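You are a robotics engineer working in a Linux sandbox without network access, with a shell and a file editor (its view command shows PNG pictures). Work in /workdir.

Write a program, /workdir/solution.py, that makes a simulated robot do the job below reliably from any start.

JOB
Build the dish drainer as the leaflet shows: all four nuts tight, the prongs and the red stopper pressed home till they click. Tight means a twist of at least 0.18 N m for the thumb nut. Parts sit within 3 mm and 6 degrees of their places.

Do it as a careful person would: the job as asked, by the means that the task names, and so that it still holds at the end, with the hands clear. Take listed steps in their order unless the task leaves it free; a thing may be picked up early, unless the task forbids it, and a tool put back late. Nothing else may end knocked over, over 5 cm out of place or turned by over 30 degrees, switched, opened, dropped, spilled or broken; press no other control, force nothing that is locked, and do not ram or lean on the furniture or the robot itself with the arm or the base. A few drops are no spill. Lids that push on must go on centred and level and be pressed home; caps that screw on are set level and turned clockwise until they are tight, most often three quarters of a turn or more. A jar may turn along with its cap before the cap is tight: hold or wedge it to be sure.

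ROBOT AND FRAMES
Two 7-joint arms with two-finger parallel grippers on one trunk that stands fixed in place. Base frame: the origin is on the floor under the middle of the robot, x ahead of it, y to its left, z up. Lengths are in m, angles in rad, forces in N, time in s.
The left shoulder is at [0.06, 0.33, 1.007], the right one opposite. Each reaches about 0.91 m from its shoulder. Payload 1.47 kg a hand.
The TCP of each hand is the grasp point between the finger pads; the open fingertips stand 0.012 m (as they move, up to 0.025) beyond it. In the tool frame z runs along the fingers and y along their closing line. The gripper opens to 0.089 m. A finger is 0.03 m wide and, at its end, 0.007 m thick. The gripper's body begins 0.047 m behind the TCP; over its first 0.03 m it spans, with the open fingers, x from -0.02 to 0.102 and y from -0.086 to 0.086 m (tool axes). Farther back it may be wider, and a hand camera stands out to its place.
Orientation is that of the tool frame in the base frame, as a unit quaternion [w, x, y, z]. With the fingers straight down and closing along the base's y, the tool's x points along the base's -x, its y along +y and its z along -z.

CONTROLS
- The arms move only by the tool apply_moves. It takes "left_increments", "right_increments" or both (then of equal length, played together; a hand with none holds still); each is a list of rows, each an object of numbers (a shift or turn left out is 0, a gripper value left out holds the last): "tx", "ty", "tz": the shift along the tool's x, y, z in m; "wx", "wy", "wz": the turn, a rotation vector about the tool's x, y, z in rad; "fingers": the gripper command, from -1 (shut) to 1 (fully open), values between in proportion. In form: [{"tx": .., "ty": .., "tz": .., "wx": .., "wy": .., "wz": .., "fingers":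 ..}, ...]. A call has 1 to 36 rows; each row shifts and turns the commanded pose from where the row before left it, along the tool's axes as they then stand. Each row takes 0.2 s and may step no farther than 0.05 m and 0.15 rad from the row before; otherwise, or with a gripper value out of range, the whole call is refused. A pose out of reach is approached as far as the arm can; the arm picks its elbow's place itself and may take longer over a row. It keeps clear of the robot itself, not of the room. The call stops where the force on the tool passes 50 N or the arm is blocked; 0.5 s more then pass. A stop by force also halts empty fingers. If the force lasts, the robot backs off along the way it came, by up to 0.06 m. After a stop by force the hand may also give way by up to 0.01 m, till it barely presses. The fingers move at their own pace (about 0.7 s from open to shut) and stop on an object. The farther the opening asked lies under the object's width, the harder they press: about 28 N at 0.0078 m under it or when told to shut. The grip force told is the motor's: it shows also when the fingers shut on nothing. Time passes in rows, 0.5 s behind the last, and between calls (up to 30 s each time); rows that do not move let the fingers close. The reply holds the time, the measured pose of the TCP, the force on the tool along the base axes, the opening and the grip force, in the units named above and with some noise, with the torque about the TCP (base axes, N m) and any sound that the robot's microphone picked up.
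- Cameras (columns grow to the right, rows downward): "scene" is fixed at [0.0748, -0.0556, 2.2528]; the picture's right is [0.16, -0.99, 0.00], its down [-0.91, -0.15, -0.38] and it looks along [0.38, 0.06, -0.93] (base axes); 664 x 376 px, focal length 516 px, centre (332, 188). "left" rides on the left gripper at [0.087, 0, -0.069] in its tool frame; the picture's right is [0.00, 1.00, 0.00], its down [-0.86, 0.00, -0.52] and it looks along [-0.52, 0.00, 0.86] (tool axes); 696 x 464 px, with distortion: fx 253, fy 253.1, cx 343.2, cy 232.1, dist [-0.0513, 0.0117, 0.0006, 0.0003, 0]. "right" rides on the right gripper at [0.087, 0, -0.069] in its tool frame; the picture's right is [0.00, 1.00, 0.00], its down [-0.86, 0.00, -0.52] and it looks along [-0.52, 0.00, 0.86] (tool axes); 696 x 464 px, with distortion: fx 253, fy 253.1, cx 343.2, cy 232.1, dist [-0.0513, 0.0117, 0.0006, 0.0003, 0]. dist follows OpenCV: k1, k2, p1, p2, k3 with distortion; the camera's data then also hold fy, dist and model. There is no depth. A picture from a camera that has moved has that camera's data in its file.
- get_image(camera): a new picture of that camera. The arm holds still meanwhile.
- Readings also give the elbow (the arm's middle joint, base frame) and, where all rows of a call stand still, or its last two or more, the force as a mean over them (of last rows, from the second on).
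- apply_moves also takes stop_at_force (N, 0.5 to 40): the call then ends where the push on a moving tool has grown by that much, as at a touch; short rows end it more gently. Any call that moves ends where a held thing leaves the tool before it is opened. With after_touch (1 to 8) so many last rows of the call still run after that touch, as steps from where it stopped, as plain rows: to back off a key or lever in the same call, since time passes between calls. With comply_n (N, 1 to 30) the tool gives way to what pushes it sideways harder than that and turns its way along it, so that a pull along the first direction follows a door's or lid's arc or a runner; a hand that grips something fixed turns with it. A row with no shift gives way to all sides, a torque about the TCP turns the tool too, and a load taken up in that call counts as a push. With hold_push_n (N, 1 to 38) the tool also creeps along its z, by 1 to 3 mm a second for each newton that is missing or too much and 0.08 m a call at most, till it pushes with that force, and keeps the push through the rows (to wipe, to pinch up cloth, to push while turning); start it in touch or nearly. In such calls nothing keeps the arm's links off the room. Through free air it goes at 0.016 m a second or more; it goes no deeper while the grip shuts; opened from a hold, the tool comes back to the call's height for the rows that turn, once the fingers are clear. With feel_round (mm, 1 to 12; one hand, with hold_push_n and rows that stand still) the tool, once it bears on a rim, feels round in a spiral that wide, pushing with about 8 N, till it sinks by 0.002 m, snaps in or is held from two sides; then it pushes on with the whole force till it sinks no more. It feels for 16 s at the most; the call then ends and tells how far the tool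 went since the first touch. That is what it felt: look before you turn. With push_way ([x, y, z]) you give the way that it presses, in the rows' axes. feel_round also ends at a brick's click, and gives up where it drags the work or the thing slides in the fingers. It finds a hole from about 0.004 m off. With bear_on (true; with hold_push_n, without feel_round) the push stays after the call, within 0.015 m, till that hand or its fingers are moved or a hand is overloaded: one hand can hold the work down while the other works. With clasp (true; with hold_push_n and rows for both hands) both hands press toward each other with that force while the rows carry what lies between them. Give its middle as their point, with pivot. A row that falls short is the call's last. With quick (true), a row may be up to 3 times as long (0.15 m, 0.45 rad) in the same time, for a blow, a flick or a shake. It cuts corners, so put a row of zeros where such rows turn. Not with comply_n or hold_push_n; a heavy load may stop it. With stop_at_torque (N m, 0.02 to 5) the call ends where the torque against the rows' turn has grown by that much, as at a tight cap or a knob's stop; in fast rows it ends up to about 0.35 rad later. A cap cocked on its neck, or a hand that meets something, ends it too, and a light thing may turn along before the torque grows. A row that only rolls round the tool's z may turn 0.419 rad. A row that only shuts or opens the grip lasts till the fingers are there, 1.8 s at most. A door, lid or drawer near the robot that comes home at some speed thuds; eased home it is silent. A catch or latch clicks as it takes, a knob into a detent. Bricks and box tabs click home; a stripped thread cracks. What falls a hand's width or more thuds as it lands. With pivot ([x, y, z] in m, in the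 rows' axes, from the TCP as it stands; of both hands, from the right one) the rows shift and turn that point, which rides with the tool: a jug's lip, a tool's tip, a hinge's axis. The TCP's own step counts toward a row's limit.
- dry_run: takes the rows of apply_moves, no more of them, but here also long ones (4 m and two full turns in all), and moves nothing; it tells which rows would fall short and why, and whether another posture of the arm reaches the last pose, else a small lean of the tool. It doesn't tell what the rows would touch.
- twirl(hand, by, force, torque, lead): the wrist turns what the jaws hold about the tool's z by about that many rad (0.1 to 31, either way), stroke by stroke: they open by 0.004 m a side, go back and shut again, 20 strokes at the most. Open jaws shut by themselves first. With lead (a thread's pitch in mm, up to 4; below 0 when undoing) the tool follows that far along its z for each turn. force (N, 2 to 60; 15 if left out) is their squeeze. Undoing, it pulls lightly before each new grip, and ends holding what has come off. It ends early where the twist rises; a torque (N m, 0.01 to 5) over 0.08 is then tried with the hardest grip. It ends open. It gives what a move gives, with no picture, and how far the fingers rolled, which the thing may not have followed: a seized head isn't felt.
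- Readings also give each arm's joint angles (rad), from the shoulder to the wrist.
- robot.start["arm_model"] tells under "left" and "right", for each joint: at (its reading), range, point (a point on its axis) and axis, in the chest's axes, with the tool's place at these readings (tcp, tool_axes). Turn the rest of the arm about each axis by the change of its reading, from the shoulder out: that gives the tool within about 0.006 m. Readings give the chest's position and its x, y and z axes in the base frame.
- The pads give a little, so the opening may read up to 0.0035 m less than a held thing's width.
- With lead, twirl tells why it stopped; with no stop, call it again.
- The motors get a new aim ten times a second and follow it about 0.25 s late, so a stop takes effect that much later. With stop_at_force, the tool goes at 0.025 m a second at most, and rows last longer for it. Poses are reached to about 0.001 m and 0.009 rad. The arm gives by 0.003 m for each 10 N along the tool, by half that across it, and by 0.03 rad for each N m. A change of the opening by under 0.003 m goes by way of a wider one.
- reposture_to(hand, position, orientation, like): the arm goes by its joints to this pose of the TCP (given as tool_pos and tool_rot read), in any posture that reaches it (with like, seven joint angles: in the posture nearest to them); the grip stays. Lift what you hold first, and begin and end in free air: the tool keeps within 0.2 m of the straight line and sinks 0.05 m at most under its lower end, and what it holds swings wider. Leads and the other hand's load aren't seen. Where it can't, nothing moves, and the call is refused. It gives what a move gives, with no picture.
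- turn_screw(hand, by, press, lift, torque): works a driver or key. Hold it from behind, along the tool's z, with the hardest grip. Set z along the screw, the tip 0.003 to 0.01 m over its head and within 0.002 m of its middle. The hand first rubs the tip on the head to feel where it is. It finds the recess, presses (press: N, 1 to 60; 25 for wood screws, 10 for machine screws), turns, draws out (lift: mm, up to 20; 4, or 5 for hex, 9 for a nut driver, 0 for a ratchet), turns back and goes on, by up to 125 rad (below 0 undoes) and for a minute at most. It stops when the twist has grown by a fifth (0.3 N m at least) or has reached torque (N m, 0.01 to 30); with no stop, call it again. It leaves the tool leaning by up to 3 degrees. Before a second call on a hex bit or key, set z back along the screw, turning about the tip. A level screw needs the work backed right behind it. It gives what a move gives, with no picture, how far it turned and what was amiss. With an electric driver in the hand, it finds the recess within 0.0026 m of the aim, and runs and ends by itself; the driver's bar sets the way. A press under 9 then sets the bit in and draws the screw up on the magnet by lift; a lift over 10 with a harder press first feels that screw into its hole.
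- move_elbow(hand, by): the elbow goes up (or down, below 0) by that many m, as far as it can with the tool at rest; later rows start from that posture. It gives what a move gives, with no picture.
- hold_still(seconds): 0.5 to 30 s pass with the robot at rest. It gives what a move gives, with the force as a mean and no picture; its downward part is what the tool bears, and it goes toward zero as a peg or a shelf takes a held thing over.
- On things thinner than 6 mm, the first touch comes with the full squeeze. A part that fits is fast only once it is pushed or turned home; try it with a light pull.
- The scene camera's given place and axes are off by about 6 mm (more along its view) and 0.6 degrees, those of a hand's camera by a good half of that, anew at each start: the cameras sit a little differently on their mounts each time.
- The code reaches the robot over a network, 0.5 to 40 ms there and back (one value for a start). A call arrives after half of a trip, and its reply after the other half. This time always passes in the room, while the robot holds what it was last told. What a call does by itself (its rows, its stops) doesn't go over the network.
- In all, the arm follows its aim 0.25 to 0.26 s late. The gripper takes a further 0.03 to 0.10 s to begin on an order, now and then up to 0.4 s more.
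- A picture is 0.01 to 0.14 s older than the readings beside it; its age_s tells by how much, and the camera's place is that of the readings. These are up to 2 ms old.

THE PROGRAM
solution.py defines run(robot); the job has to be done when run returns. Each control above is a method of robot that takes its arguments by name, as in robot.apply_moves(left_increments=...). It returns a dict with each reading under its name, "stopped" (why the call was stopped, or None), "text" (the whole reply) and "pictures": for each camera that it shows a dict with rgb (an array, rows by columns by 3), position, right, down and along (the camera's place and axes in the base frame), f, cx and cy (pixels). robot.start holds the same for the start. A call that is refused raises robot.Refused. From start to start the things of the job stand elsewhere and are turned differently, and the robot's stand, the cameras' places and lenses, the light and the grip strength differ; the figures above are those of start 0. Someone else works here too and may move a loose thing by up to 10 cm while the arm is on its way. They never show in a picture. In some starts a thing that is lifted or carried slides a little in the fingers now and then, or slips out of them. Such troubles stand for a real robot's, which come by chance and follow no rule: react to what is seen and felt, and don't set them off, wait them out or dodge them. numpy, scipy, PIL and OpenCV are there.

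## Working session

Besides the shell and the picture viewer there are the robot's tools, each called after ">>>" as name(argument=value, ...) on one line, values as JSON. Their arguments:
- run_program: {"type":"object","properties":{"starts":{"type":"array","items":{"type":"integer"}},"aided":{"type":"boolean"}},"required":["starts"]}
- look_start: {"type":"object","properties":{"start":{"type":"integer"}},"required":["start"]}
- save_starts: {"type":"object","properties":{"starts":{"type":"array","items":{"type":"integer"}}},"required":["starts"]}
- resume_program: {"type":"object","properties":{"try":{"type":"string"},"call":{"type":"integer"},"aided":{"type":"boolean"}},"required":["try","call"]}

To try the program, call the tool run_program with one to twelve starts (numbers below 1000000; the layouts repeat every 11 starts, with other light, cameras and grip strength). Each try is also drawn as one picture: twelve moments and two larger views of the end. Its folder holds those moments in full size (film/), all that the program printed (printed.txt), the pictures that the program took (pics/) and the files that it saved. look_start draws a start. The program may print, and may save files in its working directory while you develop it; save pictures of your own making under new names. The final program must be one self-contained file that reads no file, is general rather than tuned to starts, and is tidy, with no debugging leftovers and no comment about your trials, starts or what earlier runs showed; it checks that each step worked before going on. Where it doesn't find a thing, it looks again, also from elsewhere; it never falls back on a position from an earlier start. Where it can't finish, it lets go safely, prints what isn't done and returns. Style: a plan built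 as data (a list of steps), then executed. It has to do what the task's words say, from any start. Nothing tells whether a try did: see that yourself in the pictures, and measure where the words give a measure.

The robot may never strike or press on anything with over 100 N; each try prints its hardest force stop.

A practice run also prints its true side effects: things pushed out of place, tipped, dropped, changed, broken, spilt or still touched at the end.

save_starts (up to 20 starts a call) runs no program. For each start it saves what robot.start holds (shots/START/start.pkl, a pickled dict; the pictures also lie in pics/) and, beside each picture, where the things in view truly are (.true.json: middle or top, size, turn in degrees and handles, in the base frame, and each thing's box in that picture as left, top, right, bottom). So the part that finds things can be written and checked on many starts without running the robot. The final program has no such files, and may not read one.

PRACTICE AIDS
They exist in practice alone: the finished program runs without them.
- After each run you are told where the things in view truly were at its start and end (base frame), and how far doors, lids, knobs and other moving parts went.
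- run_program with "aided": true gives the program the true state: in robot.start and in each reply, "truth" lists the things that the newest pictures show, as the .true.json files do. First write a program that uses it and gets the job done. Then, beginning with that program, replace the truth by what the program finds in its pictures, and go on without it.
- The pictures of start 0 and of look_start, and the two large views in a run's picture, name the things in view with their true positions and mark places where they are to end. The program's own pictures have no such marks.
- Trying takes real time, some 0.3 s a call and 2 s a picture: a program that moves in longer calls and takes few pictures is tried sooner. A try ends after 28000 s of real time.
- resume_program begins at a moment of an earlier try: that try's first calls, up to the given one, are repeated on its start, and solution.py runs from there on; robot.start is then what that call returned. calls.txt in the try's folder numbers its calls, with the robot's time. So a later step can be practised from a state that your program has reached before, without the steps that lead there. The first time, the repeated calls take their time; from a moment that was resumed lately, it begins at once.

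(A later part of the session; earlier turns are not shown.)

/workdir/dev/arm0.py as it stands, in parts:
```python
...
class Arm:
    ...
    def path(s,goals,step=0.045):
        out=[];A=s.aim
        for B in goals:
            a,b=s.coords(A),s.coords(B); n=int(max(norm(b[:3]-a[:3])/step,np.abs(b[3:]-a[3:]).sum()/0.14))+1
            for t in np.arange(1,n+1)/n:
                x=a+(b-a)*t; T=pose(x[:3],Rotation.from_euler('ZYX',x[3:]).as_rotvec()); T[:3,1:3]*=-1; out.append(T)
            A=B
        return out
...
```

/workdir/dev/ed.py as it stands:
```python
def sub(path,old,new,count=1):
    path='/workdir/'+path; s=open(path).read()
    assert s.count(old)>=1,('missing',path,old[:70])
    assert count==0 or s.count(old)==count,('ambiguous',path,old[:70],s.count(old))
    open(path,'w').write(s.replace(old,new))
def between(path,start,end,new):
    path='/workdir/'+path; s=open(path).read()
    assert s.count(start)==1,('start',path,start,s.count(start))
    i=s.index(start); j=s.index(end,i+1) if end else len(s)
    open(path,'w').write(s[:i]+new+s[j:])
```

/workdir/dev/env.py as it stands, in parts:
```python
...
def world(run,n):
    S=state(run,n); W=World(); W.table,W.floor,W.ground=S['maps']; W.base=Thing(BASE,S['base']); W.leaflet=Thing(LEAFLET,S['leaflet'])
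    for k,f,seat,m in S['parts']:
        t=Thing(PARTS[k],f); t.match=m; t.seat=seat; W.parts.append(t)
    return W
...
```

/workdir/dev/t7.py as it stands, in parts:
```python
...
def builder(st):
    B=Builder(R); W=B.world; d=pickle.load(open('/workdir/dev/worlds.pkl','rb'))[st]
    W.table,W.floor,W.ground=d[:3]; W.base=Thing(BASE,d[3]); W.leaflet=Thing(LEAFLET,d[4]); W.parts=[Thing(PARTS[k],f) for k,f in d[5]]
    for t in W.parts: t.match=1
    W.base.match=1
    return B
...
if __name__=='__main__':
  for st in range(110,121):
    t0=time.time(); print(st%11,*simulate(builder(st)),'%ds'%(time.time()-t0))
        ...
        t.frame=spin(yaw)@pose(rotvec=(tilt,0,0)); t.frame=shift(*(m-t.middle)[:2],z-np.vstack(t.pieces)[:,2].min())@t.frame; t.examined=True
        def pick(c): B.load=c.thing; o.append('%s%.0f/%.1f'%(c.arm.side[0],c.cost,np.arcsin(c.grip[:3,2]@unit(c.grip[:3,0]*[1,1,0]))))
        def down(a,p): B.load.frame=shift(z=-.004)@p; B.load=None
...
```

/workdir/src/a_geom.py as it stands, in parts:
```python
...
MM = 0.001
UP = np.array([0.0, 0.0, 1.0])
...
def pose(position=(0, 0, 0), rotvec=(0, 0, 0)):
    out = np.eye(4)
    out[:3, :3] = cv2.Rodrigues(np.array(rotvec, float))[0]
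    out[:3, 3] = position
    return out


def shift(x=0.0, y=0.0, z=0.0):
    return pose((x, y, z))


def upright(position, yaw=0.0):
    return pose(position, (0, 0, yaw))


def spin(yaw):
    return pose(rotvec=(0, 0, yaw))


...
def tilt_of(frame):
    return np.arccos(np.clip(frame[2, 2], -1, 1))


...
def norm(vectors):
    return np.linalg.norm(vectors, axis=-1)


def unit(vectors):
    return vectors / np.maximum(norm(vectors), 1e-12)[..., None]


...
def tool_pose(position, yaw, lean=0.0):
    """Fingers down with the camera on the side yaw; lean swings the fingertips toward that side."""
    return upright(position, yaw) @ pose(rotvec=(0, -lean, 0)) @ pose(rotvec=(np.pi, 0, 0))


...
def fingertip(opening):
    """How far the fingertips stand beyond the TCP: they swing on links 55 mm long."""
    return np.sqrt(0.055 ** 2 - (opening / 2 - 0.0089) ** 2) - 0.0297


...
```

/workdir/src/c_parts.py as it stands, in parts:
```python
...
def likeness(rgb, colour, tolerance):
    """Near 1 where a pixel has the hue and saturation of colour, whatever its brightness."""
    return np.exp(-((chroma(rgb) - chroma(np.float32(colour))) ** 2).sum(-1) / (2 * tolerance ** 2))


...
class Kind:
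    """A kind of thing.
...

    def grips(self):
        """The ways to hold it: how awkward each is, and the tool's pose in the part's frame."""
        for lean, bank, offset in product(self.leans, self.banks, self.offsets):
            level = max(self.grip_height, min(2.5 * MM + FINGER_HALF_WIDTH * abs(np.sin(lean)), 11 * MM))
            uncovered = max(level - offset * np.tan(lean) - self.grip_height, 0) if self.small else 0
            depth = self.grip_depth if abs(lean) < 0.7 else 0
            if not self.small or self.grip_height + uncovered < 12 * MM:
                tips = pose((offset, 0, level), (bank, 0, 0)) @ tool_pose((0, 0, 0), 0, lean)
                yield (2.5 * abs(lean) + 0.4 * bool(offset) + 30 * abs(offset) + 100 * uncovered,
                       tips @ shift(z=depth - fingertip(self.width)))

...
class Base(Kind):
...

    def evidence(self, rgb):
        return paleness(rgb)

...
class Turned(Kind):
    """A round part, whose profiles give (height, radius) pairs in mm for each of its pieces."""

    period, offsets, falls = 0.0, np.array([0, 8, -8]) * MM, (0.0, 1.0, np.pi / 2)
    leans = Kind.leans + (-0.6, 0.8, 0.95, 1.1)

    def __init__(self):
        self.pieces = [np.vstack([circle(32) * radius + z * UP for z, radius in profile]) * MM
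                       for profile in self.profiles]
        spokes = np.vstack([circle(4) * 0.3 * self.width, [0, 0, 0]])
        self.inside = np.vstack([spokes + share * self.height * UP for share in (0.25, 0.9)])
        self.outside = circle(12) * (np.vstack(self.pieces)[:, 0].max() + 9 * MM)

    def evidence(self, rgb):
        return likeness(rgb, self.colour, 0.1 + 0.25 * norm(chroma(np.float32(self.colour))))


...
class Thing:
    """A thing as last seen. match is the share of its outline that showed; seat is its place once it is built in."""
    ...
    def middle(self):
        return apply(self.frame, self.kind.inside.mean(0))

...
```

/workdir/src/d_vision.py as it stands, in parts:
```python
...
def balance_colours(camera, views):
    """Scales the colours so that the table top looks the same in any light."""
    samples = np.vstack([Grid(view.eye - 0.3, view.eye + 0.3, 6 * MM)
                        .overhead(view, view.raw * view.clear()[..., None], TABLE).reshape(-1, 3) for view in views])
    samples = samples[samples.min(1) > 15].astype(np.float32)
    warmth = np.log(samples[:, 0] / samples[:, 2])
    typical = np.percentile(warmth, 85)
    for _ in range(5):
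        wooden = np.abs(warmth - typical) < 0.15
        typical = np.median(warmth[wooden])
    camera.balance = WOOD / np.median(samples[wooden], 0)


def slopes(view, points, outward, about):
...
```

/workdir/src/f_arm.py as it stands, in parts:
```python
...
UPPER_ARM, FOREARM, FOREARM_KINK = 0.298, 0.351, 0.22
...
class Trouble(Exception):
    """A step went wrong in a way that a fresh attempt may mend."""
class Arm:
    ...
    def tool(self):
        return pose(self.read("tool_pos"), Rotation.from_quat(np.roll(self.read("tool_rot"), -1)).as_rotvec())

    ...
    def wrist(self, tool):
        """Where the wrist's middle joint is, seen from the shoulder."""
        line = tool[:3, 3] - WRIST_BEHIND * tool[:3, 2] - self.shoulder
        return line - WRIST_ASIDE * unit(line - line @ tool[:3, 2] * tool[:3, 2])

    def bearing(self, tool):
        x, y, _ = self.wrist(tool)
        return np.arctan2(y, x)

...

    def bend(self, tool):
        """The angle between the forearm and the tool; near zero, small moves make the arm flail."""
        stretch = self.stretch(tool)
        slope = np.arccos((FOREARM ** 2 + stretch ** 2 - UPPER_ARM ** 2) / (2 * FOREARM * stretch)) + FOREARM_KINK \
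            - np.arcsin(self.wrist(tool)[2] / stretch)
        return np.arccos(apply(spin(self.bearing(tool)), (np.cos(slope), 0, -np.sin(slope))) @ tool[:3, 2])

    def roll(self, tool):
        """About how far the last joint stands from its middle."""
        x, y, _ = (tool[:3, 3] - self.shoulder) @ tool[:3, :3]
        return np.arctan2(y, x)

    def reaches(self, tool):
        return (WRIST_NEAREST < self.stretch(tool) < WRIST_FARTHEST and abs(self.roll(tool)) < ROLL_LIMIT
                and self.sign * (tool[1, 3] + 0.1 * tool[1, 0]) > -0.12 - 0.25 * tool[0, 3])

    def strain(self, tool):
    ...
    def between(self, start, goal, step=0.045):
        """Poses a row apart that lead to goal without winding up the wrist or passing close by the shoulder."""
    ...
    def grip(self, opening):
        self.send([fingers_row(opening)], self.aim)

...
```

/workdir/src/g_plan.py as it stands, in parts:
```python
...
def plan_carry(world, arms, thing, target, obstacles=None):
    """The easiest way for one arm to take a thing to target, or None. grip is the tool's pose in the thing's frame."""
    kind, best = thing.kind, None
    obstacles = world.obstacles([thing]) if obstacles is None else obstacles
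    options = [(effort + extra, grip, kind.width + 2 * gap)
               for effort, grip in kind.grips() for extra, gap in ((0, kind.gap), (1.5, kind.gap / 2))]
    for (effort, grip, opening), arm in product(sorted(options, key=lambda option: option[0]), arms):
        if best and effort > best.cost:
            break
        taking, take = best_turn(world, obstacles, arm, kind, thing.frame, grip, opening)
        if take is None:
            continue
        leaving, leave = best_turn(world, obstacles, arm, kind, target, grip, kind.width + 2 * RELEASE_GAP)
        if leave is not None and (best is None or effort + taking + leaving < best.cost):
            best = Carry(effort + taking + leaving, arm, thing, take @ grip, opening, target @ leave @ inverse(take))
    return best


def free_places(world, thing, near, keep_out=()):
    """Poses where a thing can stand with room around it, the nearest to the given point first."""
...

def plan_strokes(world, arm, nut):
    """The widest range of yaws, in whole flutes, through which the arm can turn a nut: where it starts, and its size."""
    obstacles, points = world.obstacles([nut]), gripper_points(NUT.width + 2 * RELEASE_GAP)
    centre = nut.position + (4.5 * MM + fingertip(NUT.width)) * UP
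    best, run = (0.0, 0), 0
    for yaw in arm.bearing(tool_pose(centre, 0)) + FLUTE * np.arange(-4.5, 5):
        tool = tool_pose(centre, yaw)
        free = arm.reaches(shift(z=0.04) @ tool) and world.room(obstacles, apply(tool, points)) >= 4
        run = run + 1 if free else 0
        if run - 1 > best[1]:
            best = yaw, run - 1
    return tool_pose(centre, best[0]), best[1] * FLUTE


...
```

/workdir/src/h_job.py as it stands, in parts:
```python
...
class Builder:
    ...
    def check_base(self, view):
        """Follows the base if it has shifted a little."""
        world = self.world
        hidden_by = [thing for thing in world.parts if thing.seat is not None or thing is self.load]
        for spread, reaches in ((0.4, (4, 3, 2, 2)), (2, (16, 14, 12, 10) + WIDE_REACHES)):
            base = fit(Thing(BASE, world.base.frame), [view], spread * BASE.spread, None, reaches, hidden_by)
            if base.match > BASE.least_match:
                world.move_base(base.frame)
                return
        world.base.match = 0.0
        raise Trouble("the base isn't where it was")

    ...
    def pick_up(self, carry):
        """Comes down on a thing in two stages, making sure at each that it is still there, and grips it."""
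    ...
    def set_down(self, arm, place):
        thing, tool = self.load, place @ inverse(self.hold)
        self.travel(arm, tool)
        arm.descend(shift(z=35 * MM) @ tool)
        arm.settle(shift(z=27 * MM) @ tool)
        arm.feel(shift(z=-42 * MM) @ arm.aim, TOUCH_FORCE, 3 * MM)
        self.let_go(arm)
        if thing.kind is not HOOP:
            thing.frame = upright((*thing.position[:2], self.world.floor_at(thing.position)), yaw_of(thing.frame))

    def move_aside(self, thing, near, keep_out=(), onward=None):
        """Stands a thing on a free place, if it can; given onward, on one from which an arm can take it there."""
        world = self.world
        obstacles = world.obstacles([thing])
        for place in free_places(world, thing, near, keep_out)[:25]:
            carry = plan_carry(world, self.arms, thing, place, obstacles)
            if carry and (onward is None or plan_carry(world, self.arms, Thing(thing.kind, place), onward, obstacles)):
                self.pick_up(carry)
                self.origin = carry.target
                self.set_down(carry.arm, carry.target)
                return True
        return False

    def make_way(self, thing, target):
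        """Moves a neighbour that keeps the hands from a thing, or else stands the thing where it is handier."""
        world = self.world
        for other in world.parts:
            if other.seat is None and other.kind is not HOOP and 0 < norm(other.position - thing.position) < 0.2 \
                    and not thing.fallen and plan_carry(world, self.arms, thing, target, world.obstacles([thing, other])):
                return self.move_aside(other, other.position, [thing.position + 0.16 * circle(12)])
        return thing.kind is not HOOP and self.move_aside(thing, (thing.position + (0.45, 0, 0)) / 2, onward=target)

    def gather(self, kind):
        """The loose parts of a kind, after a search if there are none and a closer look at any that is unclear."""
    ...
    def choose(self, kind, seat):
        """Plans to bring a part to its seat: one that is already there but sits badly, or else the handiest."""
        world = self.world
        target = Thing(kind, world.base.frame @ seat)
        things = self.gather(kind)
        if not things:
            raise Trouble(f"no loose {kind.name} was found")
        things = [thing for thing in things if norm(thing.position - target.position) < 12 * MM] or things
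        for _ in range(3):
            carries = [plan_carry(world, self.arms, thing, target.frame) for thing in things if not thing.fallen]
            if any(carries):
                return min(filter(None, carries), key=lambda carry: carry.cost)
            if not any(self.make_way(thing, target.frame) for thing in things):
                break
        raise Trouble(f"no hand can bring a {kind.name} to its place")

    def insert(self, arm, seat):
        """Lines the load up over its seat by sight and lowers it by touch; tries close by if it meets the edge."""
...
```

```bash
cd /workdir && python - <<'EOF'
import sys; sys.path.insert(0,'/workdir/dev')
from ed import *
c='src/c_parts.py'; g='src/g_plan.py'; f='src/f_arm.py'; h='src/h_job.py'
between(f,'    def bend(self','    def roll(self','''    def bend(self, tool):
        """The angle between forearm and tool, below 0 if the wrist is bent backward. Near 0, the arm flails."""
        stretch = self.stretch(tool)
        slope = np.arccos((FOREARM ** 2 + stretch ** 2 - UPPER_ARM ** 2) / (2 * FOREARM * stretch)) + FOREARM_KINK \\
            - np.arcsin(self.wrist(tool)[2] / stretch)
        along, aside, up = tool[:3, 2] @ (spin(self.bearing(tool)) @ pose(rotvec=(0, slope, 0)))[:3, :3]
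        return np.copysign(np.arccos(along), 0.7 * abs(aside) - up)

''')
sub(f,'''                and self.sign * (tool[1, 3] + 0.1 * tool[1, 0]) > -0.12 - 0.25 * tool[0, 3])''','''                and self.sign * (tool[1, 3] + 0.1 * tool[1, 0]) > -0.12 - 0.25 * tool[0, 3]
                and self.sign * self.bearing(tool) > -1.0 and self.bend(tool) > -0.15)''')
sub(c,'''            depth = self.grip_depth if abs(lean) < 0.7 else 0
''','')
sub(c,'tips @ shift(z=depth - fingertip(self.width)))','tips @ shift(z=self.grip_depth - fingertip(self.width)))')
sub(c,'    def grips(self):','    def grips(self, fallen):')
sub(c,'    leans = Kind.leans + (-0.6, 0.8, 0.95, 1.1)\n','')
sub(c,'''    def evidence(self, rgb):
        return likeness(rgb, self.colour, 0.1''','''    def grips(self, fallen):
        if not fallen:
            return super().grips(fallen)
        waist = max(self.grip_height - self.grip_depth, 10 * MM) * UP
        return [(0.0, tool_pose(waist, 0, lean) @ shift(z=4 * MM * (abs(np.cos(lean)) < 0.4) - fingertip(self.width)))
                for lean in np.arange(-3, 3.1, 0.125)]

    def evidence(self, rgb):
        return likeness(rgb, self.colour, 0.1''')
sub(g,'kind.grips()','kind.grips(thing.fallen)')
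sub(g,'''def plan_strokes(''','''def plan_move(world, arms, thing, near, keep_out=(), onward=None):
    """A carry that stands a thing on a free place, from which it can be taken to onward if that is given, or None.

    If a fallen thing can't be stood up in one go, it is laid where it can."""
    obstacles, places = world.obstacles([thing]), free_places(world, thing, near, keep_out)[:25]
    stages = [(place, onward) for place in places]
    if thing.fallen:
        lying = Thing(thing.kind, pose(rotvec=(min(tilt_of(thing.frame), 1.6), 0, 0)))
        rest = shift(*-lying.middle[:2], -np.vstack(lying.pieces)[:, 2].min()) @ lying.frame
        stages += [(place @ spin(yaw) @ rest, place) for place in places[:12] for yaw in np.arange(8) * np.pi / 4]
    options = []
    for place, goal in stages:
        first = plan_carry(world, arms, thing, place, obstacles)
        second = first and (first if goal is None else plan_carry(world, arms, Thing(thing.kind, place), goal, obstacles))
        if second:
            options.append((first.cost + second.cost, first))
            if options[-1][0] < 8 or len(options) == 12:
                break
    return min(options, key=lambda option: option[0], default=(0, None))[1]


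def plan_strokes(''')
between(h,'        world = self.world\n        obstacles = world.obstacles([thing])\n        for place in free_places','    def make_way','''        carry = plan_move(self.world, self.arms, thing, near, keep_out, onward)
        if carry:
            self.pick_up(carry)
            self.origin = carry.target
            self.set_down(carry.arm, carry.target)
        return bool(carry)

''')
sub(h,'"""Stands a thing on a free place, if it can; given onward, on one from which an arm can take it there."""','"""Puts a thing on a free place, and tells whether there was a way to."""')
sub(h,'''        if thing.kind is not HOOP:
            thing.frame = upright(''','''        thing.examined, thing.match = False, min(thing.match, 0.7)
        if thing.kind is not HOOP and not thing.fallen:
            thing.frame = upright(''')
between(h,'        things = self.gather(kind)\n','            carries =','''        for _ in range(5):
            things = self.gather(kind)
            if not things:
                raise Trouble(f"no loose {kind.name} was found")
            things = [thing for thing in things if norm(thing.position - target.position) < 12 * MM] or things
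''')
sub('dev/t7.py','    W.base.match=1','    W.base.match=1; B.gather=W.loose')
sub('dev/t7.py',"for st in range(110,121):","for st in (110,112,117,120):")
sub('dev/t7.py',"np.arcsin(c.grip[:3,2]@unit(c.grip[:3,0]*[1,1,0]))","np.arcsin((c.target@c.grip)[2,0])")
EOF
python dev/t7.py
```

```text
0 drag45 l rL1/2 rL1 nR0 t09 nL0 t99 nL1/2 t99 nL3/6 t99 hR0 hR0 hR0 hR0 hR0 hR0 sR0 gR0 pR0 pL0 pL0 pL0 2s
2 drag0 rL0 rL0 nL1 t90 nL1/2 t99 nL1 t93 nL2/3 t99 hR0 hR0 hR0 hR0 hR0 hR0 sR0 gR0 pR2/6 pL0 pL0 pL0 3s
7 drag0 rL0 rL1 nL0 t90 nL0 t99 nL0 t92 nL1/-3 t99 hR0 hR0 hR0 hR0 hR0 hR0 [r pi>350,-439] sR5/-3 gR0 pR0 pL0 pL0 pL1/-3 3s
10 drag35 l rL1/2 rL6/3 nL0 t90 nL2/3 t09 nL2/-3 t99 nL2/3 t99 hR1/1 hR1/1 hR1 hR0 hR0 hR0 sR3/4 gR0 pR0 pL0 pL0 pL2/6 7s
stopper [ 0.77 -0.48] 0.95 FAIL r9/0.9 r2/1.1 FAIL FAIL FAIL r10/0.1 r1/0.0 FAIL 201s
stopper [ 0.77 -0.48] 1.57 FAIL FAIL FAIL FAIL FAIL FAIL FAIL FAIL 219s
nut [0.48 0.34] 1.57 l2/1.1 l0/1.1 l0/-0.1 l0/1.0 l0/1.0 l2/1.1 l3/1.1 l0/0.1 l0/1.0 l2/1.1 29s
prong [0.71 0.36] 1.66 l0/1.1 l0/0.3 r1/-0.8 l0/0.0 r1/-0.8 l0/0.3 r1/-0.8 l1/1.1 l1/1.1 l0/-0.0 l0/-0.6 l0/-1.0 37s
pink cup [ 0.45 -0.13] 1.57 r0/-0.7 r0/-0.7 r0/1.1 r0/1.0 r0/0.9 r0/-0.8 r0/-0.6 r2/-0.9 5s
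```

```bash
cd /workdir; ls; ls src dev runs; wc -l src/*; cat build.sh
```

```text
__pycache__
bak
build.sh
dev
pics
runs
shots
solution.py
src
start0
tmp
dev:
arm0.py
c_calib_tracks.py
cal.pkl
cal0.py
cal9.pkl
e1.py
e2.py
e3.py
e4.py
e5.py
e6.py
e7.py
ed.py
env.py
goon.py
harness.py
keys.py
lay.py
lg.sh
lib0.py
meas.py
meas2.py
mkresume.py
mont.py
pk.py
stats.py
t1.py
t10.py
t11.py
t12.py
t13.py
t14.py
t2.py
t3.py
t4.py
t5.py
t6.py
t7.py
t8.py
t9.py
worlds.pkl
x1.py

runs:
002_start1
003_start0
004_start0
005_start18
005_start29
005_start7
006_start18
006_start29
006_start7
007_start18
007_start29
007_start7
008_start29
008_start40
008_start7
009_start110
009_start111
009_start112
009_start113
009_start114
009_start115
009_start116
009_start117
009_start118
009_start119
009_start120
010_start122
010_start129
011_start122
011_start129
012_start122
013_start122
014_start130
014_start131
014_start132
014_start133
014_start134
014_start135
014_start136
014_start137
014_start138
014_start139
014_start140

src:
a_geom.py
b_view.py
c_parts.py
d_vision.py
e_world.py
f_arm.py
g_plan.py
h_job.py
  118 src/a_geom.py
  148 src/b_view.py
  304 src/c_parts.py
  148 src/d_vision.py
  169 src/e_world.py
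  170 src/f_arm.py
  158 src/g_plan.py
  485 src/h_job.py
 1700 total
#!/bin/bash
# build.sh [dev files...] : concatenates the sources (and dev extras) into solution.py
cd /workdir; cat src/*.py "$@" > solution.py; python -m py_compile solution.py && wc -l solution.py
```

```bash
cd /workdir; cat src/a_geom.py src/b_view.py src/c_parts.py
```

```text
"""Builds the dish drainer in the leaflet's order: rails, nuts, hoops, stopper, cups, prongs."""
from collections import Counter, namedtuple
from contextlib import suppress
from functools import lru_cache
from itertools import product

import cv2
import numpy as np
from scipy.ndimage import map_coordinates
from scipy.spatial.transform import Rotation

# ---------------------------------------------------------------------------- geometry
# A pose is a 4 x 4 matrix. Lengths are in m and angles in rad.

MM = 0.001
UP = np.array([0.0, 0.0, 1.0])
TABLE = 0.74


def pose(position=(0, 0, 0), rotvec=(0, 0, 0)):
    out = np.eye(4)
    out[:3, :3] = cv2.Rodrigues(np.array(rotvec, float))[0]
    out[:3, 3] = position
    return out


def shift(x=0.0, y=0.0, z=0.0):
    return pose((x, y, z))


def upright(position, yaw=0.0):
    return pose(position, (0, 0, yaw))


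def spin(yaw):
    return pose(rotvec=(0, 0, yaw))


def inverse(frame):
    return np.linalg.inv(frame)


def apply(frame, points):
    return np.asarray(points, float) @ frame[:3, :3].T + frame[:3, 3]


def rotvec_of(frame):
    return Rotation.from_matrix(frame[:3, :3]).as_rotvec()


def yaw_of(frame):
    return np.arctan2(frame[1, 0], frame[0, 0])


def tilt_of(frame):
    return np.arccos(np.clip(frame[2, 2], -1, 1))


def wrap(angle):
    return (angle + np.pi) % (2 * np.pi) - np.pi


def norm(vectors):
    return np.linalg.norm(vectors, axis=-1)


def unit(vectors):
    return vectors / np.maximum(norm(vectors), 1e-12)[..., None]


def circle(count):
    angles = np.linspace(0, 2 * np.pi, count, endpoint=False)
    return np.c_[np.cos(angles), np.sin(angles), np.zeros(count)]


def box(xs, ys, zs):
    return np.array([(x, y, z) for x in xs for y in ys for z in zs], float)


def nudged(frame, step):
    """The pose shifted by step[:3] and turned about its own origin by step[3:], along the base axes."""
    out = pose(rotvec=step[3:6]) @ frame
    out[:3, 3] = frame[:3, 3] + step[:3]
    return out


def difference(goal, start):
    """The step that nudged() needs to take start to goal."""
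    return np.r_[goal[:3, 3] - start[:3, 3], rotvec_of(goal @ inverse(start))]


def tool_pose(position, yaw, lean=0.0):
    """Fingers down with the camera on the side yaw; lean swings the fingertips toward that side."""
    return upright(position, yaw) @ pose(rotvec=(0, -lean, 0)) @ pose(rotvec=(np.pi, 0, 0))


# ---------------------------------------------------------------------------- the gripper's shape

FULLY_OPEN = 88.7 * MM
FINGER_HALF_WIDTH = 15.5 * MM


def fingertip(opening):
    """How far the fingertips stand beyond the TCP: they swing on links 55 mm long."""
    return np.sqrt(0.055 ** 2 - (opening / 2 - 0.0089) ** 2) - 0.0297


def finger_blocks(opening):
    """The corners of the fingers and of their links, in tool axes."""
    inner, tip, wide = opening / 2, fingertip(opening), (-FINGER_HALF_WIDTH, FINGER_HALF_WIDTH)
    end = box(wide, (inner, inner + 0.007), [tip])
    root = box(wide, (inner, inner + 0.014), [tip - 0.037])
    knuckle = box(wide, (inner, inner + 0.036), [tip - 0.056])
    hinge = box(wide, (0.008, 0.075), [-0.06])
    return [np.vstack(faces) * [1, side, 1] for faces in ((end, root), (root, knuckle), (knuckle, hinge))
            for side in (1, -1)]


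# ---------------------------------------------------------------------------- pictures

CAMERA_IN_TOOL = np.array([[0, -0.8562, -0.5167, 0.0868],
                           [1, 0, 0, 0],
                           [0, -0.5167, 0.8562, -0.0693],
                           [0, 0, 0, 1]])
WOOD = np.array([150.0, 105.0, 65.0], np.float32)


class Camera:
    """What is learnt about a hand camera: its offset from its stated place, and its colour balance."""

    def __init__(self):
        self.mount = np.eye(4)
        self.balance = np.ones(3, np.float32)


class View:
    """A picture from a hand camera."""

    def __init__(self, picture, camera, opening):
        self.raw = np.asarray(picture["rgb"])
        self.height, self.width = self.raw.shape[:2]
        axes = np.c_[picture["right"], picture["down"], picture["along"]]
        self.stated = pose(picture["position"], Rotation.from_matrix(axes).as_rotvec())
        self.lens = np.array([[picture["f"], 0, picture["cx"] - 0.5],
                              [0, picture.get("fy", picture["f"]), picture["cy"] - 0.5],
                              [0, 0, 1.0]])
        self.distortion = np.array(picture.get("dist", np.zeros(5)), float)
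        self.camera, self.opening = camera, opening

    @property
    def rgb(self):
        return self.raw * self.camera.balance

    @property
    def frame(self):
        return self.stated @ self.camera.mount

    @property
    def eye(self):
        return self.frame[:3, 3]

    @property
    def tool(self):
        return self.stated @ inverse(CAMERA_IN_TOOL)

    def project(self, points):
        local = apply(inverse(self.frame), points)
        depth = np.maximum(local[..., 2], 1e-3)
        x, y = local[..., 0] / depth, local[..., 1] / depth
        r2 = np.minimum(x * x + y * y, 5.0)
        k1, k2, p1, p2, k3 = self.distortion
        gain = 1 + r2 * (k1 + r2 * (k2 + r2 * k3)) + np.clip(2 * (p1 * y + p2 * x), -0.01, 0.01)
        return np.stack([(x * gain + p2 * r2) * self.lens[0, 0] + self.lens[0, 2],
                         (y * gain + p1 * r2) * self.lens[1, 1] + self.lens[1, 2]], -1)

    def clear(self, things=(), margin=4):
        """A mask of the pixels that neither the gripper nor any of these things cover."""
        mask = np.pad(np.ones((self.height - 4, self.width - 4), np.uint8), 2)
        mask[int(self.project(apply(self.tool, [0.033, 0, -0.047]))[1]):] = 0
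        pieces = [apply(self.tool, block) for block in finger_blocks(self.opening)]
        for piece in pieces + [piece for thing in things for piece in thing.pieces]:
            if ((piece - self.eye) @ self.frame[:3, 2]).min() > 5 * MM:
                hull = cv2.convexHull(self.project(piece).round().astype(np.int32))
                cv2.fillConvexPoly(mask, hull, 0)
                cv2.polylines(mask, [hull], True, 0, 2 * margin)
        return mask


class Grid:
    """Square cells over the table; a map on it has x along its columns and y along its rows."""

    def __init__(self, low, high, cell):
        self.low, self.cell = np.array(low[:2], float), cell
        self.size = 4 * np.ceil((np.array(high[:2]) - self.low) / (4 * cell)).astype(int)
        self.shape = tuple(self.size[::-1])

    def cells(self, points):
        return np.rint((np.asarray(points)[..., :2] - self.low) / self.cell).astype(np.int32)

    def points(self, cells, z):
        flat = self.low + self.cell * np.asarray(cells, float)
        return np.concatenate([flat, np.full(flat.shape[:-1] + (1,), z)], -1)

    def read(self, layer, points):
        cells = np.clip(self.cells(points), 0, self.size - 1)
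        return layer[cells[..., 1], cells[..., 0]]

    def overhead(self, view, image, z):
        """The image laid flat on the plane at height z; it is zero where the view doesn't show that plane."""
        points = self.points(np.dstack(np.meshgrid(*(np.arange(1.5, count, 4) for count in self.size))), z)
        pixels = cv2.resize(view.project(points).astype(np.float32), None, fx=4, fy=4)
        return cv2.remap(image, np.clip(pixels, -9, 9999), None, cv2.INTER_LINEAR)


def sample(image, pixels, order=1):
    return map_coordinates(image, [pixels[..., 1], pixels[..., 0]], order=order)


def hull_outline(view, pieces, spacing=2.5):
    """Points on the outline of a union of convex point sets, and their outward directions in the picture."""
    hulls = []
    for piece in pieces:
        pixels = view.project(piece)
        order = cv2.convexHull(pixels.astype(np.float32), returnPoints=False)[:, 0]
        along = np.roll(pixels[order], -1, 0) - pixels[order]
        hulls.append((piece[order], pixels[order], norm(along), unit(along)[:, ::-1] * [1, -1]))
    points, outward = [], []
    for index, (corners, _, lengths, normals) in enumerate(hulls):
        ends = np.cumsum(lengths)
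        stations = np.linspace(0, ends[-1], int(np.clip(ends[-1] / spacing, 1, 200)), endpoint=False)
        side = np.searchsorted(ends, stations)
        rest = ((ends[side] - stations) / np.maximum(lengths[side], 1e-9))[:, None]
        spots = corners[side] * rest + np.roll(corners, -1, 0)[side] * (1 - rest)
        probes = view.project(spots) + 1.5 * normals[side]
        keep = np.ones(len(spots), bool)
        for other, (_, pixels, _, others) in enumerate(hulls):
            if other != index:
                keep &= (probes @ others.T - (pixels * others).sum(1)).max(1) > 0
        points.append(spots[keep])
        outward.append(normals[side][keep])
    return np.vstack(points), np.vstack(outward)


def edge_outline(view, points, tangents, normals):
    """The same for given edges, each with its direction and its outward side in space."""
    pixels = view.project(points)
    across = unit(view.project(points + 1e-4 * tangents) - pixels)[:, ::-1] * [1, -1]
    side = np.sign(((view.project(points + 1e-4 * normals) - pixels) * across).sum(1))
    return points, across * side[:, None]


def find_edges(image, clear, pixels, outward, reach):
    """For each outline point: how far out (px) the image falls most steeply, how steeply, and whether it shows."""
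    offsets = np.arange(-reach - 1.5, reach + 1.6, 0.5)
    probes = pixels[:, None] + offsets[:, None] * outward[:, None]
    profile, shown = sample(image, probes), sample(clear, probes, 0) > 0
    shown, offsets = shown[:, :-4] & shown[:, 4:], offsets[2:-2]
    fall = (profile[:, :-4] - profile[:, 4:]) * shown
    peak = (fall[:, 1:-1] >= fall[:, :-2]) & (fall[:, 1:-1] >= fall[:, 2:]) & shown[:, :-2] & shown[:, 2:]
    best = 1 + np.argmax(fall[:, 1:-1] * peak * (1 - 0.5 * (offsets[1:-1] / reach) ** 2), 1)
    rows = np.arange(len(best))
    before, here, after = fall[rows, best - 1], fall[rows, best], fall[rows, best + 1]
    found = offsets[best] + 0.25 * np.clip((after - before) / np.maximum(2 * here - before - after, 1e-6), -1, 1)
    return found, np.where(peak[rows, best - 1], here, 0), shown[:, len(offsets) // 2]


# ---------------------------------------------------------------------------- the parts
# A part's frame has its origin in the middle of its foot and z up as it stands in the drainer.


def chroma(rgb):
    return np.log((rgb[..., ::2] + 6) / (rgb[..., 1:2] + 6))


def likeness(rgb, colour, tolerance):
    """Near 1 where a pixel has the hue and saturation of colour, whatever its brightness."""
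    return np.exp(-((chroma(rgb) - chroma(np.float32(colour))) ** 2).sum(-1) / (2 * tolerance ** 2))


def darkness(rgb, size):
    """Near 1 on dark patches that are less than size pixels wide."""
    level = np.log(rgb[..., 0] + 10)
    return np.minimum(cv2.morphologyEx(level, cv2.MORPH_BLACKHAT, np.ones((size, size), np.uint8)), 1)


def paleness(rgb):
    """1 on grey or white, 0 on wood."""
    return np.clip((0.6 - np.log((rgb[..., 0] + 6) / (rgb[..., 2] + 6))) / 0.25, 0, 1)


def ring_edge(centre, radius, side=1):
    """Points, directions and normals along a level circle; the normals point in if side is -1."""
    spokes = circle(max(10, int(2 * np.pi * radius / (2.5 * MM))))
    return np.array([np.add(centre, radius * spokes), np.cross(UP, spokes), side * spokes])


def straight_edge(start, end, normal):
    points = np.linspace(start, end, int(norm(np.subtract(end, start)) / (4 * MM)))
    return np.array(np.broadcast_arrays(points, unit(points[1] - points[0]), np.array(normal, float)))


def placed_edges(view, frame, edges):
    return edge_outline(view, apply(frame, edges[0]), *(edges[1:] @ frame[:3, :3].T))


class Kind:
    """A kind of thing.

    pieces are convex point sets that make up its body, and period is the turn after which it looks the same. About its
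    x axis it stands at one of the angles stands, and lies near one of falls after a fall. Along its outline the picture
    drops in channel; evidence() is high at its inside probes and low at its outside ones. It meets its seat at the
    height entry, and is in place once it is less than slack over it. play is how exactly a grip fixes its pose; a
    small part shows too little of itself to be measured anew after it has slid."""

    period, cell, count, least_score, least_match, sure_match = 2 * np.pi, 2 * MM, 1, 0.25, 0.55, 0.65
    stands, perch, spread = (0.0,), 0.0, np.array([4 * MM, 4 * MM, 0, 0, 0, 0.05])
    leans, banks, offsets = (0.0, 0.15, -0.15, 0.3, -0.3, 0.45, -0.45, 0.6), (0.0,), (0.0,)
    gap, slack, press, clicks, small = 10 * MM, 3 * MM, 12, False, False
    play = np.array([1.5 * MM, 0.7 * MM, 1 * MM, 0.005, 0.01, 0.003])

    def grips(self, fallen):
        """The ways to hold it: how awkward each is, and the tool's pose in the part's frame."""
        for lean, bank, offset in product(self.leans, self.banks, self.offsets):
            level = max(self.grip_height, min(2.5 * MM + FINGER_HALF_WIDTH * abs(np.sin(lean)), 11 * MM))
            uncovered = max(level - offset * np.tan(lean) - self.grip_height, 0) if self.small else 0
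            if not self.small or self.grip_height + uncovered < 12 * MM:
                tips = pose((offset, 0, level), (bank, 0, 0)) @ tool_pose((0, 0, 0), 0, lean)
                yield (2.5 * abs(lean) + 0.4 * bool(offset) + 30 * abs(offset) + 100 * uncovered,
                       tips @ shift(z=self.grip_depth - fingertip(self.width)))

    def outlines(self, view, frame):
        return [(self.channel, *hull_outline(view, [apply(frame, piece) for piece in self.pieces]))]


class Base(Kind):
    name, cell, channel, least_match = "base", 4 * MM, (0, 0.3, 0.7), 0.5
    half = np.array([170, 120]) * MM
    floor, rim_top, post_top, stud_top, ring_top, drain_top, peg_top = np.array([8, 20, 20, 49, 17, 16, 21]) * MM
    studs = np.array([(-146, 82), (74, 82), (-146, -28), (74, -28)]) * MM
    rails = studs.reshape(2, 2, 2).mean(1)
    rings = np.array([(127, 72), (127, -10)]) * MM
    pegs = np.array([(40, -86), (-40, -86), (-120, -86)]) * MM
    drain = np.array([127, -86]) * MM

    def __init__(self):
        self.pieces = [box(*np.outer(self.half, (-1, 1)), (0, self.floor))]
        edges, inside, outside = [], [], []
        for out in circle(4):
            along = np.cross(UP, out)
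            middle = out * np.r_[self.half, 0] + self.rim_top * UP
            ends = middle + np.outer((-1, 1), along * np.r_[self.half, 0])
            short = ends + np.outer((20 * MM, -20 * MM), along)
            edges += [straight_edge(*short, out), straight_edge(*(short - 3 * MM * out), -out)]
            inside.append(np.linspace(*short, 7) - 10 * MM * out)
            outside.append(np.linspace(*short, 7) + 10 * MM * out)
            wall = np.vstack([ends, ends - 3 * MM * out])
            self.pieces.append(np.vstack([wall, wall * [1, 1, 0]]))
        rounds = [(ring, self.ring_top, 31.6, 28.1) for ring in self.rings] + [(self.drain, self.drain_top, 11.7, 8.1)]
        for centre, top, outer, inner in rounds:
            edges += [ring_edge((*centre, top), outer * MM), ring_edge((*centre, top), inner * MM, -1)]
        rounds += [(stud, top, radius, 0) for stud in self.studs for top, radius in ((self.post_top, 11), (self.stud_top, 3))]
        rounds += [(peg, self.peg_top, 3.5, 0) for peg in self.pegs]
        for centre, top, outer, _ in rounds:
            self.pieces.append(np.vstack([circle(16) * outer * MM + (*centre, z) for z in (0, top)]))
        self.edges, self.inside, self.outside = np.hstack(edges), np.vstack(inside), np.vstack(outside)

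    def evidence(self, rgb):
        return paleness(rgb)

    def outlines(self, view, frame):
        return [(self.channel, *placed_edges(view, frame, self.edges))]


class Leaflet(Kind):
    """Its origin is the middle of its lower edge, and it leans back toward +x."""

    name, cell, channel, least_score = "leaflet", 4 * MM, (0, 0, 1), 0.5
    half_width, length, slope = 0.21, 0.297, np.array([0.5, 0, 0.866])

    def __init__(self):
        rungs = [box([0], (-self.half_width, self.half_width), [0]) + rise * self.slope
                 for rise in np.linspace(0, self.length, 25)]
        self.pieces = [np.vstack(pair) for pair in zip(rungs, rungs[1:])]
        self.edges = np.hstack([straight_edge(*rungs[0], -self.slope),
                                straight_edge(rungs[0][0], rungs[12][0], (0, -1, 0)),
                                straight_edge(rungs[0][1], rungs[12][1], (0, 1, 0))])
        points, _, normals = self.edges[:, ::8]
        self.inside, self.outside = points - 14 * MM * normals, points + 14 * MM * normals

    def evidence(self, rgb):
        return paleness(rgb)

    def outlines(self, view, frame):
        return [(self.channel, *placed_edges(view, frame, self.edges))]


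class Rail(Kind):
    name, count, period, channel, least_score = "rail", 2, np.pi, (-1, 0, 0), 0.15
    length, width, height, entry, grip_height, grip_depth = np.array([250, 22, 16, 29, 3, 0]) * MM
    offsets, falls = np.array([0, 30, -30, 60, -60]) * MM, (0.0,)
    holes, hole_radius = np.array([-75, -45, -15, 15, 45, 75]) * MM, 2.9 * MM

    def __init__(self):
        self.pieces = [box((-self.length / 2, self.length / 2), (-self.width / 2, self.width / 2), (0, self.height))]
        self.inside = box(np.r_[-110 * MM, self.holes, 110 * MM], [0], [self.height])
        self.outside = (self.inside[1:] + self.inside[:-1]) / 2
        self.edges = np.hstack([ring_edge(centre, self.hole_radius) for centre in self.inside])

    def evidence(self, rgb):
        return darkness(rgb, 17)

    def outlines(self, view, frame):
        return [(self.channel, *placed_edges(view, frame, self.edges)),
                ((0.7, 0, -1), *hull_outline(view, [apply(frame, self.pieces[0])]))]


class Sockets(Kind):
    """The holes for the hoops in both rails, in the base's frame."""

    name, channel, spread = "sockets", Rail.channel, np.array([1 * MM, 1 * MM, 0, 0, 0, 0.005])

    def __init__(self):
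        centres = box(Base.rails[0, 0] + Rail.holes, Base.rails[:, 1], [Base.post_top + Rail.height])
        self.edges = np.hstack([ring_edge(centre, Rail.hole_radius) for centre in centres])

    def outlines(self, view, frame):
        return [(self.channel, *placed_edges(view, frame, self.edges))]


class Hoop(Kind):
    name, count, period, channel = "hoop", 6, np.pi, (-1, 0, 0)
    half_span, top, bend, width, height = np.array([55, 85.3, 25.5, 4.6, 87.6]) * MM
    entry, slack, gap, grip_height, grip_depth = np.array([13, 4, 7, 85.3, 12]) * MM
    leans, banks, press = (0.0, 0.15, -0.15, 0.3, 0.45, 0.6), (0.3, -0.3), 0
    play = np.array([1.5 * MM, 0.7 * MM, 1 * MM, 0.02, 0.01, 0.003])
    stands, perch, falls = (-0.06, 0.06), 3 * MM, (0.0, 0.5, 1.0, 1.4, np.pi / 2)
    spread = np.array([4 * MM, 4 * MM, 0, 0.04, 0, 0.05])

    def __init__(self):
        knee = np.array([self.half_span, 0, self.top - self.bend])
        arc = knee + self.bend * (circle(32)[:8, [0, 2, 1]] - [1, 0, 0])
        side = np.vstack([np.linspace([self.half_span, 0, 0], knee, 12, endpoint=False), arc,
                          np.linspace([self.half_span - self.bend, 0, self.top], [2.5 * MM, 0, self.top], 6)])
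        self.wire = np.vstack([side, side[::-1] * [-1, 1, 1]])
        ball = np.vstack([np.eye(3), -np.eye(3)]) * self.width / 2
        joints = self.wire[[0, 12, 15, 17, 20, 31, 34, 36, 39, 51]]
        self.pieces = [np.vstack([start + ball, end + ball]) for start, end in zip(joints, joints[1:])]
        self.inside = self.wire[[5, 11, 16, 20, 23, 28, 31, 35, 40, 46]]
        self.outside = np.vstack([self.inside[3:7] + (0, side * 10 * MM, 0) for side in (-1, 1)])

    def evidence(self, rgb):
        return darkness(rgb, 17)

    def outlines(self, view, frame):
        wire = apply(frame, self.wire[1:-1])
        along = unit(np.gradient(wire, axis=0))
        aside = unit(np.cross(along, wire - view.eye))
        return [(self.channel, *edge_outline(view, wire + side * self.width / 2, along, side)) for side in (aside, -aside)]


class Turned(Kind):
    """A round part, whose profiles give (height, radius) pairs in mm for each of its pieces."""

    period, offsets, falls = 0.0, np.array([0, 8, -8]) * MM, (0.0, 1.0, np.pi / 2)

    def __init__(self):
        self.pieces = [np.vstack([circle(32) * radius + z * UP for z, radius in profile]) * MM
                       for profile in self.profiles]
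        spokes = np.vstack([circle(4) * 0.3 * self.width, [0, 0, 0]])
        self.inside = np.vstack([spokes + share * self.height * UP for share in (0.25, 0.9)])
        self.outside = circle(12) * (np.vstack(self.pieces)[:, 0].max() + 9 * MM)

    def grips(self, fallen):
        if not fallen:
            return super().grips(fallen)
        waist = max(self.grip_height - self.grip_depth, 10 * MM) * UP
        return [(0.0, tool_pose(waist, 0, lean) @ shift(z=4 * MM * (abs(np.cos(lean)) < 0.4) - fingertip(self.width)))
                for lean in np.arange(-3, 3.1, 0.125)]

    def evidence(self, rgb):
        return likeness(rgb, self.colour, 0.1 + 0.25 * norm(chroma(np.float32(self.colour))))


class Nut(Turned):
    name, count, colour, channel, least_match, sure_match = "nut", 4, (38, 36, 35), (-1, 0, 0), 0.5, 0.75
    profiles = [[(0, 9), (4.3, 9)], [(4.3, 12.7), (16, 12.7)]]
    width, height, entry, slack, grip_height, grip_depth = np.array([26, 16, 13, 9.5, 3, 0]) * MM
    small, press, falls = True, 0, (0.0, np.pi / 2, np.pi)

    def evidence(self, rgb):
        return darkness(rgb, 91) * likeness(rgb, self.colour, 0.3)


class Stopper(Turned):
    name, colour, channel, least_match, sure_match = "stopper", (149, 43, 30), (0.5, -1, 0), 0.45, 0.92
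    profiles = [[(0, 7.5), (6, 7.5)], [(6, 12), (11, 12), (16, 11)]]
    width, height, entry, grip_height, grip_depth = np.array([24, 16, 6, 7, 0]) * MM
    small, clicks, falls = True, True, (0.0, 0.95, np.pi / 2, np.pi)


class GreenCup(Turned):
    name, colour, channel = "green cup", (53, 73, 54), (-1, 1, 0)
    profiles = [[(0, 27), (88, 27)]]
    width, height, entry, slack, grip_height, grip_depth = np.array([54, 88, 9, 4, 68, 14]) * MM


class PinkCup(GreenCup):
    name, colour, channel = "pink cup", (110, 52, 53), (0.5, -1, 0.5)


class Prong(Turned):
    name, count, colour, channel, clicks = "prong", 3, (39, 62, 50), (-1, 0.5, 0.3), True
    profiles = [[(0, 14), (4, 14)], [(4, 7.5), (81, 6.6), (85, 4.8), (87, 1)]]
    width, height, entry, grip_height, grip_depth = np.array([15, 87, 13, 66, 14]) * MM


BASE, LEAFLET, SOCKETS = Base(), Leaflet(), Sockets()
PARTS = RAIL, HOOP, GREEN_CUP, PINK_CUP, PRONG, STOPPER, NUT = \
    Rail(), Hoop(), GreenCup(), PinkCup(), Prong(), Stopper(), Nut()
RAIL_TOP = BASE.post_top + RAIL.height

# Each part's pose in the base's frame, in the leaflet's order.
SEATS = {kind: [upright((*place, height), np.pi / 2 * (kind is HOOP)) for place in places] for kind, places, height in [
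    (RAIL, BASE.rails, BASE.post_top),
    (NUT, BASE.studs, RAIL_TOP),
    (HOOP, [BASE.rails.mean(0) + (hole, 0) for hole in RAIL.holes], RAIL_TOP - HOOP.entry),
    (STOPPER, [BASE.drain], BASE.drain_top - STOPPER.entry),
    (GREEN_CUP, BASE.rings[:1], BASE.floor),
    (PINK_CUP, BASE.rings[1:], BASE.floor),
    (PRONG, BASE.pegs, BASE.floor)]}


class Thing:
    """A thing as last seen. match is the share of its outline that showed; seat is its place once it is built in."""

    def __init__(self, kind, frame, score=0.0):
        self.kind, self.frame, self.score = kind, frame, score
        self.match, self.seat, self.examined, self.tight = 0.0, None, False, False

    @property
    def position(self):
        return self.frame[:3, 3]

    @property
    def middle(self):
        return apply(self.frame, self.kind.inside.mean(0))

    @property
    def fallen(self):
        return tilt_of(self.frame) > 0.35

    @property
    def pieces(self):
        return [apply(self.frame, piece) for piece in self.kind.pieces]

    @property
    def footprint(self):
        return cv2.convexHull(np.vstack(self.pieces)[:, :2].astype(np.float32))[:, 0]

    def adopt(self, sighting):
        """Takes the pose of a new sighting, without swapping ends."""
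        swapped = self.kind.period == np.pi and self.frame[:3, 0] @ sighting.frame[:3, 0] < 0
        self.frame, self.match = sighting.frame @ spin(np.pi * swapped), sighting.match

    def overlaps(self, other):
        shared = cv2.intersectConvexConvex(self.footprint / MM, other.footprint / MM)[0]
        smaller = min(cv2.contourArea(thing.footprint / MM) for thing in (self, other))
        return shared > 0.3 * smaller or norm(self.position - other.position) < 15 * MM
```

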